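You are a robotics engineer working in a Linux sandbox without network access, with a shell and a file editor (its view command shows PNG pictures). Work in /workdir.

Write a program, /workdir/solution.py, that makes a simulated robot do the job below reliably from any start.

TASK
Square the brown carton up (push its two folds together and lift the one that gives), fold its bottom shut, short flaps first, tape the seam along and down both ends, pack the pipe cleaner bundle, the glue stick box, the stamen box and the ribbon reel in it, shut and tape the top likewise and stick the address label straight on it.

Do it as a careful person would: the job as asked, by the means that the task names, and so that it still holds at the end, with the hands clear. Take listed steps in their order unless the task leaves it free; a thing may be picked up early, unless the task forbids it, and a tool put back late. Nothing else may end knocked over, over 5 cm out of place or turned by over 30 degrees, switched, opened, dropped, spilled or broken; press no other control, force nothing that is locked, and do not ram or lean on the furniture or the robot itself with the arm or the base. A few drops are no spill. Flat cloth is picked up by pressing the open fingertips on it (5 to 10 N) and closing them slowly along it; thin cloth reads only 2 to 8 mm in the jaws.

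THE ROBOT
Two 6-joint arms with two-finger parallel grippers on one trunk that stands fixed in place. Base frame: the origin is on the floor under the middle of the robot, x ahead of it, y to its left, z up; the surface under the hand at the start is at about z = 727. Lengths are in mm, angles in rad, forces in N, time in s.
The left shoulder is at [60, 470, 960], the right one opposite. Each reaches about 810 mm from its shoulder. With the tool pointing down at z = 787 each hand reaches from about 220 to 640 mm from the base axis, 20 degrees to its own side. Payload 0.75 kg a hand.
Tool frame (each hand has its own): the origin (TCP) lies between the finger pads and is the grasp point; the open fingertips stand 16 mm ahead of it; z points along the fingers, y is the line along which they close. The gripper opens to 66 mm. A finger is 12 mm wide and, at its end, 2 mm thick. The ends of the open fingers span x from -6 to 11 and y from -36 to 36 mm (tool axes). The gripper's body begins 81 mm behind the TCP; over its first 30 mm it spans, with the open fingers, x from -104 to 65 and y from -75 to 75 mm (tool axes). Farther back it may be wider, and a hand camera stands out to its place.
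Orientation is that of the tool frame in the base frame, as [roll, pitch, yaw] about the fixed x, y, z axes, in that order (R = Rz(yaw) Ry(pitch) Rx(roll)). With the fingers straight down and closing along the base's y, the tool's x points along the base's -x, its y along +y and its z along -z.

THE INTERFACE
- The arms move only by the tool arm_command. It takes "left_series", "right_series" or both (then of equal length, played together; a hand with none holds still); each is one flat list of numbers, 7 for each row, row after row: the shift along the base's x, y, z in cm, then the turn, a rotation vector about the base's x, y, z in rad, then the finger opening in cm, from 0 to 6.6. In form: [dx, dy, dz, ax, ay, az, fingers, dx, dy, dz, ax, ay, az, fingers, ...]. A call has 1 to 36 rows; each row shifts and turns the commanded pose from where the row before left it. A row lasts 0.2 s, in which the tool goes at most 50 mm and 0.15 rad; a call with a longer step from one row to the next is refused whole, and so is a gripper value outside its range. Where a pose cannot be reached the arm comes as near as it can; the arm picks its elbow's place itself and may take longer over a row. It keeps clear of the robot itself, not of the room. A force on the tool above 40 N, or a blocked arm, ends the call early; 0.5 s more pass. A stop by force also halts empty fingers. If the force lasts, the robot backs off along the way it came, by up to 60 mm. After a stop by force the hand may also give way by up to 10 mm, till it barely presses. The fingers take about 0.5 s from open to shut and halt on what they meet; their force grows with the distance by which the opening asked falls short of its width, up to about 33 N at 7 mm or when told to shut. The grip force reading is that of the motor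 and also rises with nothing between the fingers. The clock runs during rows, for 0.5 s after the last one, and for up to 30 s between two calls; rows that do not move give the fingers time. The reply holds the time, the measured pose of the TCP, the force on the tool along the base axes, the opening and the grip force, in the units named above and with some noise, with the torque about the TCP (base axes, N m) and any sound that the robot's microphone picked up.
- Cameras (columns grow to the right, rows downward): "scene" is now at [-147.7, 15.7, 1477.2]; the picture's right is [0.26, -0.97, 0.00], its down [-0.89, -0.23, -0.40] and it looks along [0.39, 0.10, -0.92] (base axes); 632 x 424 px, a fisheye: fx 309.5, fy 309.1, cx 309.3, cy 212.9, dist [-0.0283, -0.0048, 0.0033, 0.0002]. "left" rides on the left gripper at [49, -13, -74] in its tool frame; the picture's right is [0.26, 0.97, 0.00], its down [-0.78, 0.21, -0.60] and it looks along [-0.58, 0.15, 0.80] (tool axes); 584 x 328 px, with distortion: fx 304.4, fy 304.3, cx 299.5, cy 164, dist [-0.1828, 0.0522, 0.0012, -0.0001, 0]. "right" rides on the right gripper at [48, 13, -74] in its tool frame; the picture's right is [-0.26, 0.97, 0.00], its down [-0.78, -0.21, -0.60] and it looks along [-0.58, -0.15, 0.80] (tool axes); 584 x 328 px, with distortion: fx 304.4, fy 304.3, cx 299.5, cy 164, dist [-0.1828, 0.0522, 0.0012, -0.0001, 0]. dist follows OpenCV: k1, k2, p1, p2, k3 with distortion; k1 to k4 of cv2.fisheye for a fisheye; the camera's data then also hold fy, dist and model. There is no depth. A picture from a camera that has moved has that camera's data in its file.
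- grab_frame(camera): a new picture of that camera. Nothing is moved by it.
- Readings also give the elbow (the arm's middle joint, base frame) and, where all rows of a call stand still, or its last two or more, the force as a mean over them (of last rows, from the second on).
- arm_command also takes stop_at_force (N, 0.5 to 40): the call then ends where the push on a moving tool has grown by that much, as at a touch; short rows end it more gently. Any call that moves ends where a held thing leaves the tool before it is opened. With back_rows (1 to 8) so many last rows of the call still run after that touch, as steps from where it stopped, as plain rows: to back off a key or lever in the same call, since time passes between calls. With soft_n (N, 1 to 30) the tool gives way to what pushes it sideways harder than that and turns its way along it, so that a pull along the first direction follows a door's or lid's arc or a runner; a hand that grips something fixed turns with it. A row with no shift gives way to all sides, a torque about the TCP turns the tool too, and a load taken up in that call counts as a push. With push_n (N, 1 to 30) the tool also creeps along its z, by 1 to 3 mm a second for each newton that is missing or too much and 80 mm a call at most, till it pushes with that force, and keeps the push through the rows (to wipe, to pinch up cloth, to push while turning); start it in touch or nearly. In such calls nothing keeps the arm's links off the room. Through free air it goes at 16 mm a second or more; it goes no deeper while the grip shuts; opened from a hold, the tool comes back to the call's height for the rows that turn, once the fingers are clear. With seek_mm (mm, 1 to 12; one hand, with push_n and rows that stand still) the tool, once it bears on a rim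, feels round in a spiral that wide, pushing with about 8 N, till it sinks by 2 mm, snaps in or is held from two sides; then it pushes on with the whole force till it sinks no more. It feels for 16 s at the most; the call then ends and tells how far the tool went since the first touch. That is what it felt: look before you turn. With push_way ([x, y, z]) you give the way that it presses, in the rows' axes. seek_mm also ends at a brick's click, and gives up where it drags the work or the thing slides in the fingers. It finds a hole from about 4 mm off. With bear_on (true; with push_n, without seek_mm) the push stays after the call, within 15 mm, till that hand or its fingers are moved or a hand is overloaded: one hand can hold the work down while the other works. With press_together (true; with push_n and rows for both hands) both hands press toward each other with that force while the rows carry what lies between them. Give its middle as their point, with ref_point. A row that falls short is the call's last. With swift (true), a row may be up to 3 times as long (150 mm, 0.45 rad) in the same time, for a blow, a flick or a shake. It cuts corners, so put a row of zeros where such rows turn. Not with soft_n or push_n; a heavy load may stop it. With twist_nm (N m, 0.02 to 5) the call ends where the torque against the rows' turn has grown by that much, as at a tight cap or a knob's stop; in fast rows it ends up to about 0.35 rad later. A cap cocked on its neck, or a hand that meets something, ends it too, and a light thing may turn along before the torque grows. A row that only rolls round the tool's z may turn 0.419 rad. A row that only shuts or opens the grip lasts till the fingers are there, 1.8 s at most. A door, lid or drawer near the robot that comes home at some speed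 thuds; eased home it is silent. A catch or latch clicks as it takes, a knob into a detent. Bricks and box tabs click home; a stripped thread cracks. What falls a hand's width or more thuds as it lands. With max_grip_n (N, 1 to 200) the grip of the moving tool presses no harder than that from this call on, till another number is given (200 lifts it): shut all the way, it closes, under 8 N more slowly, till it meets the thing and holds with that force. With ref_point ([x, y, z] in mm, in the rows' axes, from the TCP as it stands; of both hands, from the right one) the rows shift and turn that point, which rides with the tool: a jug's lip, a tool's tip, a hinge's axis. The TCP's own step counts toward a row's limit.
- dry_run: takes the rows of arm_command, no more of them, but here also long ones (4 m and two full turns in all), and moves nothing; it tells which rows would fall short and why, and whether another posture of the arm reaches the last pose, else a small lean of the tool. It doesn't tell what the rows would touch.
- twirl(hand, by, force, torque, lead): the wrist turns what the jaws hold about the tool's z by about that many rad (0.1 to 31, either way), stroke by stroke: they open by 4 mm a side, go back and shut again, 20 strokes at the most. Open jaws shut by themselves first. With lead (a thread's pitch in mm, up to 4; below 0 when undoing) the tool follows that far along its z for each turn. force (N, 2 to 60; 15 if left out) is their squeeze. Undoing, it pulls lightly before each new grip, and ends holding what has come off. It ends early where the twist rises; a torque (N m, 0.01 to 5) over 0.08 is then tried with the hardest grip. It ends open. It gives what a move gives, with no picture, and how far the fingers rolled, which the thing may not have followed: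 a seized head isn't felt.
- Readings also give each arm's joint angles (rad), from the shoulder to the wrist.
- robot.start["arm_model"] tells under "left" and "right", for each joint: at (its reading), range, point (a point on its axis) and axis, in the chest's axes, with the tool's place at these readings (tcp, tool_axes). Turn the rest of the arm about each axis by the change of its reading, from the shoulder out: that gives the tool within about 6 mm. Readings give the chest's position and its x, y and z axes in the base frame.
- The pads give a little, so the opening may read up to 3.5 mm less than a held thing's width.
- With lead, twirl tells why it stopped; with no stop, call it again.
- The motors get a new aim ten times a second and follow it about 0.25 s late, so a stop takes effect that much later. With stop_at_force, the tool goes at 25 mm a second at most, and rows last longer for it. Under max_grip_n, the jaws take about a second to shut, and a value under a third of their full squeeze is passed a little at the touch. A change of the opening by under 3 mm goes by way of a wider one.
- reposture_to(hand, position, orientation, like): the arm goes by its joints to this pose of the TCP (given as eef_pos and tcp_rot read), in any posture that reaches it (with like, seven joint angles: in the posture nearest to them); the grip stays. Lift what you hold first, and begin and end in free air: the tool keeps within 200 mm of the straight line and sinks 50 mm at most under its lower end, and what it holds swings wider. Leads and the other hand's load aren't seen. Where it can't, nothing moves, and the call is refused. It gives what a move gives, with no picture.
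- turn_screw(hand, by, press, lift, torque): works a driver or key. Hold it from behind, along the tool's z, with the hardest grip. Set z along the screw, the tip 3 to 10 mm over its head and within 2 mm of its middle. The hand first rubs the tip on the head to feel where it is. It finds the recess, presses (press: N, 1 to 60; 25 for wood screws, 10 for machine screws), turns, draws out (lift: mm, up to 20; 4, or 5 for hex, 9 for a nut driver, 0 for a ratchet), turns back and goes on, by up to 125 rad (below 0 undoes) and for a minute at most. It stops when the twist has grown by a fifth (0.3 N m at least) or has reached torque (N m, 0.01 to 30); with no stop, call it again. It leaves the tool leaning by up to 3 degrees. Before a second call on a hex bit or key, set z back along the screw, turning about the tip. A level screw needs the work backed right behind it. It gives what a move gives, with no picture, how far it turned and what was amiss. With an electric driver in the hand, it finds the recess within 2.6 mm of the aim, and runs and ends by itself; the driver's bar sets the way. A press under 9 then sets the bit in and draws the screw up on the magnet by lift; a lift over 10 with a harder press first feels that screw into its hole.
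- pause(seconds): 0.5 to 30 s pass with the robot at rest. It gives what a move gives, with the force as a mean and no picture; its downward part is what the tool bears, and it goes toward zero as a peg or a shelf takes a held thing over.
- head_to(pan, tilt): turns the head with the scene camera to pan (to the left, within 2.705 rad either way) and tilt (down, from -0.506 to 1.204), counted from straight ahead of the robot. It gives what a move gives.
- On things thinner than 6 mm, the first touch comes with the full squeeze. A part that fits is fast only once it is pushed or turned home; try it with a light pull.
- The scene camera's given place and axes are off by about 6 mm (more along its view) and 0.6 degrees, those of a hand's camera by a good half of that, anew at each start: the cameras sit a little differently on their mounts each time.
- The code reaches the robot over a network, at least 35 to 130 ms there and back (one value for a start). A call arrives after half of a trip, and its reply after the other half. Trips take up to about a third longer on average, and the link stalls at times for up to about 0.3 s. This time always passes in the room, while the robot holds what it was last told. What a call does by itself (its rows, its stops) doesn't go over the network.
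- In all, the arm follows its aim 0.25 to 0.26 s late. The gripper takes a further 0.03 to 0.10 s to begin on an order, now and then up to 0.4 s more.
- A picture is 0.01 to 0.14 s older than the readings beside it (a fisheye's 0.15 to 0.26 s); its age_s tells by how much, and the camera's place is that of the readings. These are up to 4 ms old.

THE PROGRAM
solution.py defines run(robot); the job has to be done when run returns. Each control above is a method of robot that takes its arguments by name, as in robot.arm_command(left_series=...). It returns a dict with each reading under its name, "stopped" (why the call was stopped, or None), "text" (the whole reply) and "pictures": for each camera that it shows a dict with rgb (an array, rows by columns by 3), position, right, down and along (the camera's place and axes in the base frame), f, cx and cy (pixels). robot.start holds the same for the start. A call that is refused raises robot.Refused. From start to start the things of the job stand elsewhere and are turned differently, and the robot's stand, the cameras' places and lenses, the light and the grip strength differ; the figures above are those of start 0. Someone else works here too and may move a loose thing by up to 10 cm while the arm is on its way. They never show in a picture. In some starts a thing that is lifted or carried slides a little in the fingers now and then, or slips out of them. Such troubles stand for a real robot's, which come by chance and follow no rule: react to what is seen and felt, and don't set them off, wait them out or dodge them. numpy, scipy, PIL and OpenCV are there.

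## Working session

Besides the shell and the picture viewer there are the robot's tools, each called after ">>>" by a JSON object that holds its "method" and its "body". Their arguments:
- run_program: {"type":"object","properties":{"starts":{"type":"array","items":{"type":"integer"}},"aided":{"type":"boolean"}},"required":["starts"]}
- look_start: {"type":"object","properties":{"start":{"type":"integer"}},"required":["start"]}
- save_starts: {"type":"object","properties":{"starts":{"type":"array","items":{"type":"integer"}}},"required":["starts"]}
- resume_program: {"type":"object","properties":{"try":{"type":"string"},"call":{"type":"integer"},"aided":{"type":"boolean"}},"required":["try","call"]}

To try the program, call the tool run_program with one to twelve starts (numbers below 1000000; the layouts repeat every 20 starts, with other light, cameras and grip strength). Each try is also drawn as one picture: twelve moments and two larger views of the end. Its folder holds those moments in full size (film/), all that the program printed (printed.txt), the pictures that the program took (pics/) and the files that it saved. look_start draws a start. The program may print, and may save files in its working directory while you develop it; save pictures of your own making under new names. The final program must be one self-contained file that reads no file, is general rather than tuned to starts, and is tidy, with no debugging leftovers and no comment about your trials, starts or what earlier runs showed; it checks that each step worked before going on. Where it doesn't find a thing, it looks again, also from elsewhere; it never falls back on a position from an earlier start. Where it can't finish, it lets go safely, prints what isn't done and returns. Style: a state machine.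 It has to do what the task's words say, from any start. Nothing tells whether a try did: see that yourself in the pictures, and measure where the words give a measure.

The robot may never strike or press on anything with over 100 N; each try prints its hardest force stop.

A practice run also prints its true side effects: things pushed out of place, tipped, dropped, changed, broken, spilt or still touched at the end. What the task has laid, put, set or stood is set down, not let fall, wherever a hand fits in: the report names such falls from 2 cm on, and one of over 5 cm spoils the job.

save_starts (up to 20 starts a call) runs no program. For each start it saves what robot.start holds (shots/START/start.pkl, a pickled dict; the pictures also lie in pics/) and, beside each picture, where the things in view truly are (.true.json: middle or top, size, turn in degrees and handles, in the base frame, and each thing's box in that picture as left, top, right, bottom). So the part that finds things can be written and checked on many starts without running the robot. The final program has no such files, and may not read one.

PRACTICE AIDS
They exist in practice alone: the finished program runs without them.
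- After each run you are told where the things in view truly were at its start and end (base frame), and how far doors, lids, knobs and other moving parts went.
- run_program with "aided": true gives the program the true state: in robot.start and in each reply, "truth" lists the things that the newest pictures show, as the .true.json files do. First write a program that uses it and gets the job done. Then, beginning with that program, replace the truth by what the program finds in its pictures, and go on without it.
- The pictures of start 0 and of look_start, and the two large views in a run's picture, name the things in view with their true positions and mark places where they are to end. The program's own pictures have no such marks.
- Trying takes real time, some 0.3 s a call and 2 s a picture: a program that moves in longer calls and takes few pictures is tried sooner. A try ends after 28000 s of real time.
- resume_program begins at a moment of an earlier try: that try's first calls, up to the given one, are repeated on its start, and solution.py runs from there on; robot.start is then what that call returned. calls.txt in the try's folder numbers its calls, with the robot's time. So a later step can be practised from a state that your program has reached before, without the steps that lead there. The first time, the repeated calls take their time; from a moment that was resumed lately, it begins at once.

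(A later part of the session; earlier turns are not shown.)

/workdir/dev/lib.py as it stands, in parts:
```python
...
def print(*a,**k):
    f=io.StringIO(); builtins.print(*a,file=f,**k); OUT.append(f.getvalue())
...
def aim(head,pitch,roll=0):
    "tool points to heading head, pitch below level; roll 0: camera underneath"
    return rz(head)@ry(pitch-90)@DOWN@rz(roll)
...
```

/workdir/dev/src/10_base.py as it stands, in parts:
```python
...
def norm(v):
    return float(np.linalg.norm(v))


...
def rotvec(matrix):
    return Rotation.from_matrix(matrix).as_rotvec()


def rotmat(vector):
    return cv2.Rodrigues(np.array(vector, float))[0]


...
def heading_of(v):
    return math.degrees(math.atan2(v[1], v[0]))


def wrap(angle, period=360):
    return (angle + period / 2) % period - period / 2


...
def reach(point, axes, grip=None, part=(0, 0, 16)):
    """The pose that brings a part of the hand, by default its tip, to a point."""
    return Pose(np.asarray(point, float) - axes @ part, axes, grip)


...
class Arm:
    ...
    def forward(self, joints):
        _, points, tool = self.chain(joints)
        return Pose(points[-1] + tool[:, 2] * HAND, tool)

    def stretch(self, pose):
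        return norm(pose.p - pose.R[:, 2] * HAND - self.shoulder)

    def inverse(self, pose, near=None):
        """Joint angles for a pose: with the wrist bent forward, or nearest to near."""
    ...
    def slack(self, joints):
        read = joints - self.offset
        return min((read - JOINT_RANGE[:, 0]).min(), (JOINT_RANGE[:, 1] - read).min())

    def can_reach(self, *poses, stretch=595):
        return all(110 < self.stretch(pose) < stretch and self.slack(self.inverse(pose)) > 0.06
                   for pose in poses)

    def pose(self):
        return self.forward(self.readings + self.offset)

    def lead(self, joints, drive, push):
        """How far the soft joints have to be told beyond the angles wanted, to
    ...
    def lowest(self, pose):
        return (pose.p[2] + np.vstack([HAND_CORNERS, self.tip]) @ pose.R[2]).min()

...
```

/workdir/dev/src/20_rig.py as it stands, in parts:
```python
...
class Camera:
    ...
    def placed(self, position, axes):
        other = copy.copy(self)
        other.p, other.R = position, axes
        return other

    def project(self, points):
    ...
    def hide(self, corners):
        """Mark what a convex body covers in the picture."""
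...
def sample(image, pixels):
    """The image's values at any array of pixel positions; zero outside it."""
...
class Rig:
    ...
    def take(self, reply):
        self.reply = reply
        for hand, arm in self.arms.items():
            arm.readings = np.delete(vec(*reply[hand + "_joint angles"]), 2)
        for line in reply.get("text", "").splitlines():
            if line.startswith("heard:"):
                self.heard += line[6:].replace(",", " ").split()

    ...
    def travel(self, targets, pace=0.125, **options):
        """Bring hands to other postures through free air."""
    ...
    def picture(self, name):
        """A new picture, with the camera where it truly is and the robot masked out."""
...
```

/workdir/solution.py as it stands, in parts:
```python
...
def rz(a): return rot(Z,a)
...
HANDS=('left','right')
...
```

```bash
cd /workdir/dev; cat > new.py <<'E'
import glob,pickle,sys,os,json,time
for _f in sorted(glob.glob('/workdir/dev/src/*.py')): exec(compile(open(_f).read(),_f,'exec'))
np.set_printoptions(precision=1,suppress=True,linewidth=200)
def shot(i):
    s=pickle.load(open(f'/workdir/shots/{i}/start.pkl','rb')); T={}
    for c in ['scene','left','right']:
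        for t in json.load(open(f'/workdir/shots/{i}/pics/000_{c}.true.json'))['things']: T[t['name']]=t
    return s,T
class Still:
    def __init__(s,i): s.start=shot(i)[0]
    def grab_frame(s,camera): return s.start
def grid(ims,cols,f='/tmp/a.png'):
    ims=[np.clip(i,0,255).astype(np.uint8) for i in ims]; ims=[np.dstack([i]*3) if i.ndim==2 else i for i in ims]
    H=max(i.shape[0] for i in ims);W=max(i.shape[1] for i in ims)
    ims=[np.pad(i,((0,H-i.shape[0]),(0,W-i.shape[1]),(0,0))) for i in ims]
    while len(ims)%cols: ims.append(ims[0]*0)
    cv2.imwrite(f,np.vstack([np.hstack(ims[j:j+cols]) for j in range(0,len(ims),cols)])[...,::-1])
E
cat > /tmp/design.py <<'E'
exec(open('/workdir/dev/new.py').read())
rig=Rig(Still(16))
def outline(c):
    k=np.array([(1,1),(1,-1),(-1,-1),(-1,1),(1,1)])*(175,210); k=np.c_[k+c,np.full(5,727)]
    return np.concatenate([np.linspace(a,b,22)[1:-1] for a,b in zip(k,k[1:])])
mats=[(353,-230),(453,-130),(453,-330),(403,-280)]
W=vec(355,-180,0)
work={'left':[reach(vec(400,60,730),aim(-75,52,-90)),reach(W+(0,108,853),aim(-90,10,0)),reach(W+(0,60,930),aim(-90,50,-90)),reach(W+(-70,70,950),aim(-90,12,0)),reach(W+(-40,40,830),aim(-45,55,0)),reach(vec(520,100,800),aim(0,14,-90)),reach(vec(380,150,740),aim(0,90,0))],
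 'right':[reach(vec(400,-300,735),aim(90,62,90)),reach(W+(0,-108,853),aim(90,10,0)),reach(W+(0,-60,930),aim(90,50,90)),reach(W+(70,-70,950),aim(90,12,180)),reach(vec(420,-540,750),aim(10,50,180)),reach(W+(0,0,750),aim(0,90,0)),reach(W+(0,0,750),aim(0,90,90)),reach(vec(330,0,740),aim(0,90,0)),reach(W+(-20,20,1100),aim(45,40,0))]}
for h,arm in rig.arms.items():
    cam=rig.picture(h); cam.clear[:]=1; tool=arm.pose()
    for side in(1,-1): cam.hide(tool.p+((FINGER+Y*33)*(1,side,1))@tool.R.T)
    s=SIDE[h]; C=[]
    rng=np.random.default_rng(0)
    while len(C)<900:
        p=vec(rng.choice([280,340,400,460]),rng.choice([-20,40,100] if s>0 else [-420,-360,-300]),rng.choice([880,940,1000]))
        a=(rng.choice([-105,-90,-60,-30])*s,rng.choice([15,35,55,75,90]),rng.choice([0,45,90,135,180,-135,-90,-45]))
        P=Pose(p,aim(*a))
        if not arm.can_reach(P,stretch=570) or arm.lowest(P)<850 or arm.slack(arm.inverse(P))<.25 or arm.inverse(P)[4]<.35 or arm.stretch(P)<220: continue
        q=arm.inverse(P); Hs=[]
        def cp(v):
            t=arm.forward(q+v[:6]); return t.p+t.R@(arm.mount.p+v[6:9])-[v[12],v[13],0],t.R@rotmat(v[9:12])@arm.mount.R
        p0,R0=cp(np.zeros(14)); G=np.array([np.r_[cp(e)[0]-p0,rotvec(cp(e)[1]@R0.T)]/1e-5 for e in np.eye(14)*1e-5]).T
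        for m in mats:
            O=outline(m); T=np.repeat([Y,X,Y,X],20,0); c=cam.placed(p0,R0); u=c.project(O); t=c.project(O+T)-u; n=np.c_[-t[:,1],t[:,0]]; n/=np.linalg.norm(n,axis=1)[:,None]+1e-12
            ok=(sample(cam.clear,u)>.99)&(((O-p0)@R0)[:,2]>50)
            J=np.array([((cam.placed(p0+e[:3],rotmat(e[3:])@R0).project(O)-u)*n).sum(1)[ok]/1e-5 for e in np.eye(6)*1e-5]).T
            H=J.T@J/1.0+np.diag([1e-6]*3+[1e-2]*3); H=np.linalg.inv(np.linalg.inv(H)+np.diag([.7]*3+[.003]*3)**2); Hs.append(G.T@H@G)
        C.append((p,a,np.array(Hs),q))
    Jw=[]
    for P in work[h]:
        q=arm.inverse(P); Jw.append(np.array([np.r_[arm.forward(q+e[:6]).p-P.p,100*rotvec(arm.forward(q+e[:6]).R@P.R.T)]/1e-5-[*e[12:14]*1e5,0,0,0,0] for e in np.eye(14)*1e-5]).T)
    Jw=np.vstack(Jw); H=np.array([np.diag(1/vec(.015,.015,.015,.015,.04,.08,3,3,3,.006,.006,.006,3,3)**2)]*4)
    cost=lambda H:np.sqrt(np.mean([np.trace(Jw@np.linalg.inv(x)@Jw.T) for x in H])/len(work[h]))
    for k in range(10):
        c=min(C,key=lambda c:cost(H+c[2])); H=H+c[2]; C=[x for x in C if x is not c]; print(h,c[0],[int(x) for x in c[1]],np.degrees(c[3]).round(),round(cost(H),2))
E
time python3 /tmp/design.py
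```

```text
left [460.  40. 940.] [-105, 15, -135] [28. 43. 76. 83. 71. 19.] 6.6
left [ 280.  -20. 1000.] [-30, 35, 180] [ 79.  16.  97. -63.  44. -92.] 3.31
left [340. -20. 880.] [-30, 35, 0] [ 71.  30. 100. -86.  33. 112.] 2.34
left [400. 100. 880.] [-60, 75, 90] [  46.   25.   91.    5.   49. -107.] 1.98
left [ 280.   40. 1000.] [-105, 55, -135] [52. 11. 94. 33. 57. 68.] 1.76
left [280. 100. 880.] [-105, 35, 0] [  39.   18.  123.   82.   49. -130.] 1.63
left [280. 100. 940.] [-60, 90, 0] [59. 17. 91.  0. 73. -1.] 1.5
left [460. 100. 940.] [-90, 15, 135] [24. 32. 99. 93. 62. 97.] 1.41
left [400. -20. 880.] [-60, 75, -90] [55. 44. 58.  2. 63. 84.] 1.35
left [280. -20. 940.] [-30, 15, 180] [  82.   26.  109. -107.   53.  -44.] 1.29
right [ 460. -360.  880.] [105, 75, -45] [   8.   20.  100.   17.   63. -150.] 6.35
right [ 400. -420.  940.] [90, 15, 135] [-23.  22. 116.  63.  93.  -7.] 4.0
right [ 340. -300.  880.] [90, 90, 45] [ 31.   5. 121.   0.  54. -14.] 2.62
right [ 460. -420.  880.] [30, 35, 180] [ -7.   8. 140. 117.  34.  35.] 2.28
right [ 460. -300.  880.] [30, 90, 90] [23. 22. 95.  0. 63. 83.] 2.0
right [ 340. -420. 1000.] [60, 35, 180] [-25. -19. 139.  60.  70.  67.] 1.82
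right [ 460. -300.  940.] [90, 15, -135] [ -3.  26. 108.  77.  82.  91.] 1.68
right [ 280. -360.  880.] [90, 90, 45] [ 27.  -9. 138.   0.  52. -18.] 1.57
right [ 280. -300.  880.] [105, 90, -90] [  38.   -4.  131.    0.   52. -157.] 1.49
right [ 280. -300. 1000.] [60, 55, 90] [ 24. -33. 138.  27.  48.  40.] 1.42
real	0m13.586s
user	0m13.566s
sys	0m0.101s
```

```bash
cd /workdir/dev; cat > harness.py <<'E'


# ---- dev harness
import pickle, builtins, io, time, base64, zlib, traceback
np.set_printoptions(precision=1, suppress=True, linewidth=200)
OUT = []
TAP = None
def print(*a, **k):
    f = io.StringIO(); builtins.print(*a, file=f, **k); OUT.append((f'#{TAP.n} {TAP.t:.0f}s ' if TAP else '') + f.getvalue())
class Tap:
    def __init__(s, robot, n=0):
        s.r = robot; s.start = robot.start; s.Refused = robot.Refused; s.n = n; s.log = []; s.T = {}; s.t = 0; s.marks = []
        s.note('start', {}, robot.start)
    def note(s, name, kw, r):
        s.t = r.get('t', s.t)
        for t in r.get('truth', []): s.T[t['name']] = dict(t, n=s.n)
        e = {k: v for k, v in r.items() if k != 'pictures'}
        e.update(n=s.n, call=name, kw=kw, pics={c: {k: v for k, v in P.items() if k != 'rgb'} for c, P in (r.get('pictures') or {}).items()})
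        s.log.append(e)
        extra = [l for l in r.get('text', '').split('\n') if l.startswith('heard')]
        if name == 'arm_command' and (extra or r['stopped']): print('  TEXT', extra, r['stopped'] or '')
    def __getattr__(s, name):
        def call(**kw):
            r = getattr(s.r, name)(**kw); s.n += 1; s.note(name, kw, r); return r
        return call
def run(robot):
    global TAP
    TAP = Tap(robot, globals().get('N0', 0))
    try: main(TAP)
    except Exception: print(traceback.format_exc()[-1500:])
    finally:
        pickle.dump(TAP.log, open('log.pkl', 'wb')); pickle.dump(TAP.marks, open('marks.pkl', 'wb')); open('out.txt', 'w').write(''.join(OUT))
E
cat > x_collect.py <<'E'
VIEWS = {"left": [(280,100,880,-105,35,0),(400,100,880,-60,75,90),(280,-20,1000,-30,35,180),(280,100,940,-60,90,0),(460,40,940,-105,15,-135),(460,100,940,-90,15,135),(280,40,1000,-105,55,-135),(340,-20,880,-30,35,0)],
 "right": [(460,-360,880,105,75,-45),(340,-300,880,90,90,45),(280,-300,1000,60,55,90),(400,-420,940,90,15,135),(460,-420,880,30,35,180),(460,-300,940,90,15,-135),(340,-420,1000,60,35,180),(460,-300,880,30,90,90)]}
def main(tap):
    rig=Rig(tap); rig.take(tap.head_to(pan=-0.2,tilt=0.9))
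    park={h:Pose(vec(280,440*SIDE[h],1030),aim(0,90),66) for h in HANDS}
    rig.travel(park); rig.picture('scene')
    for k in range(8):
        rig.travel({h:Pose(vec(*VIEWS[h][k][:3]),aim(*VIEWS[h][k][3:]),66) for h in HANDS},hold=1)
        for h in HANDS: rig.picture(h)
        print([rig.arms[h].pose().p-rig.arms[h].goal.p for h in HANDS])
    T=tap.T; todo={h:[] for h in HANDS}
    for n in ('pipe cleaner bundle','glue stick box','stamen box','ribbon reel'):
        t=T[n]
        for h in ('right','left'):
            a=rig.arms[h]; rad=heading_of(t['centre']-a.shoulder); R=aim(rad+wrap(t['yaw']-rad,180),90)
            P=Pose(t['centre']+Z*100+R[:,0]*55,R,66)
            if a.can_reach(P): todo[h].append(P); break
    t=T.get('blue tape gun')
    if t:
        G=rz(t['yaw']); todo['right']+=[Pose(t['centre']+G@vec(-10,0,210),aim(t['yaw'],50,180)@rz(20*(1 if wrap(t['yaw']-heading_of(t['centre']-rig.arms['right'].shoulder))<0 else -1)),66)]
    t=T['address label']; todo['left']+=[Pose(t['centre']+vec(0,0,130),aim(0,50,180),66)]
    for k in range(5):
        go={h:todo[h][k] for h in HANDS if k<len(todo[h])}
        if len(go)==2 and norm(go['left'].p-go['right'].p)<330: todo['left'].insert(k,None); go['left']=park['left']
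        if go:
            try: rig.travel(go,hold=1)
            except Trouble as e: print(e); continue
            for h in go:
                if go[h] is not park[h]: rig.picture(h)
    rig.travel(park); rig.picture('scene')
E
cat > mock2.py <<'E'
import sys,pickle,json,os,numpy as np
G={}; exec(compile(open('/workdir/solution.py').read(),'solution.py','exec'),G); globals().update({k:v for k,v in G.items() if k!='print'})
class Mock:
    class Refused(Exception): pass
    def __init__(s,i):
        s.start=pickle.load(open(f'/workdir/shots/{i}/start.pkl','rb'))
        s.T=[t for c in('scene','left','right') for t in json.load(open(f'/workdir/shots/{i}/pics/000_{c}.true.json'))['things']]
        s.start['truth']=s.T; s.st=dict(s.start,text='',stopped=None,pictures={}); s.rig=Rig(s); s.c={h:a.command for h,a in s.rig.arms.items()}
    def arm_command(s,**k):
        for h,a in s.rig.arms.items():
            rows=np.reshape(k.get(h+'_series',[]),(-1,7))
            for r in rows:
                s.c[h]=Pose(s.c[h].p+r[:3]*10,rotmat(r[3:6])@s.c[h].R); q=a.inverse(s.c[h],a.readings); a.readings=q-a.lead(q,0*q,ZERO)
                s.st[h+'_joint angles']=np.insert(a.readings,2,0); s.st[h+'_grip_width']=r[6]*10
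            if len(rows): n=len(rows)
        s.st['t']+=.6+.2*n
        return dict(s.st)
    def pause(s,**k): return dict(s.st)
    head_to=pause
    def grab_frame(s,camera): return dict(pictures={camera:s.start['pictures'][camera]},truth=s.T)
os.chdir('/tmp')
for i in map(int,sys.argv[1:]):
    G['OUT'].clear(); G['run'](Mock(i)); print(i,G['TAP'].t,''.join(G['OUT'][8:]))
E
cat src/*.py harness.py x_collect.py > ../solution.py; python3 mock2.py $(seq 0 19)
```

```text
0 62.800000000000004 
1 67.60000000000001 
2 60.199999999999996 
3 60.400000000000006 
4 56.39999999999999 
5 61.99999999999999 
6 64.99999999999999 
7 62.0 
8 56.00000000000001 
9 61.199999999999996 
10 60.199999999999996 
11 58.4 
12 69.0 
13 65.60000000000001 
14 61.400000000000006 
15 63.6 
16 56.800000000000004 
17 53.2 #35 49s the left arm does not reach [556.  -5. 930.]

18 63.6 
19 60.0 
```

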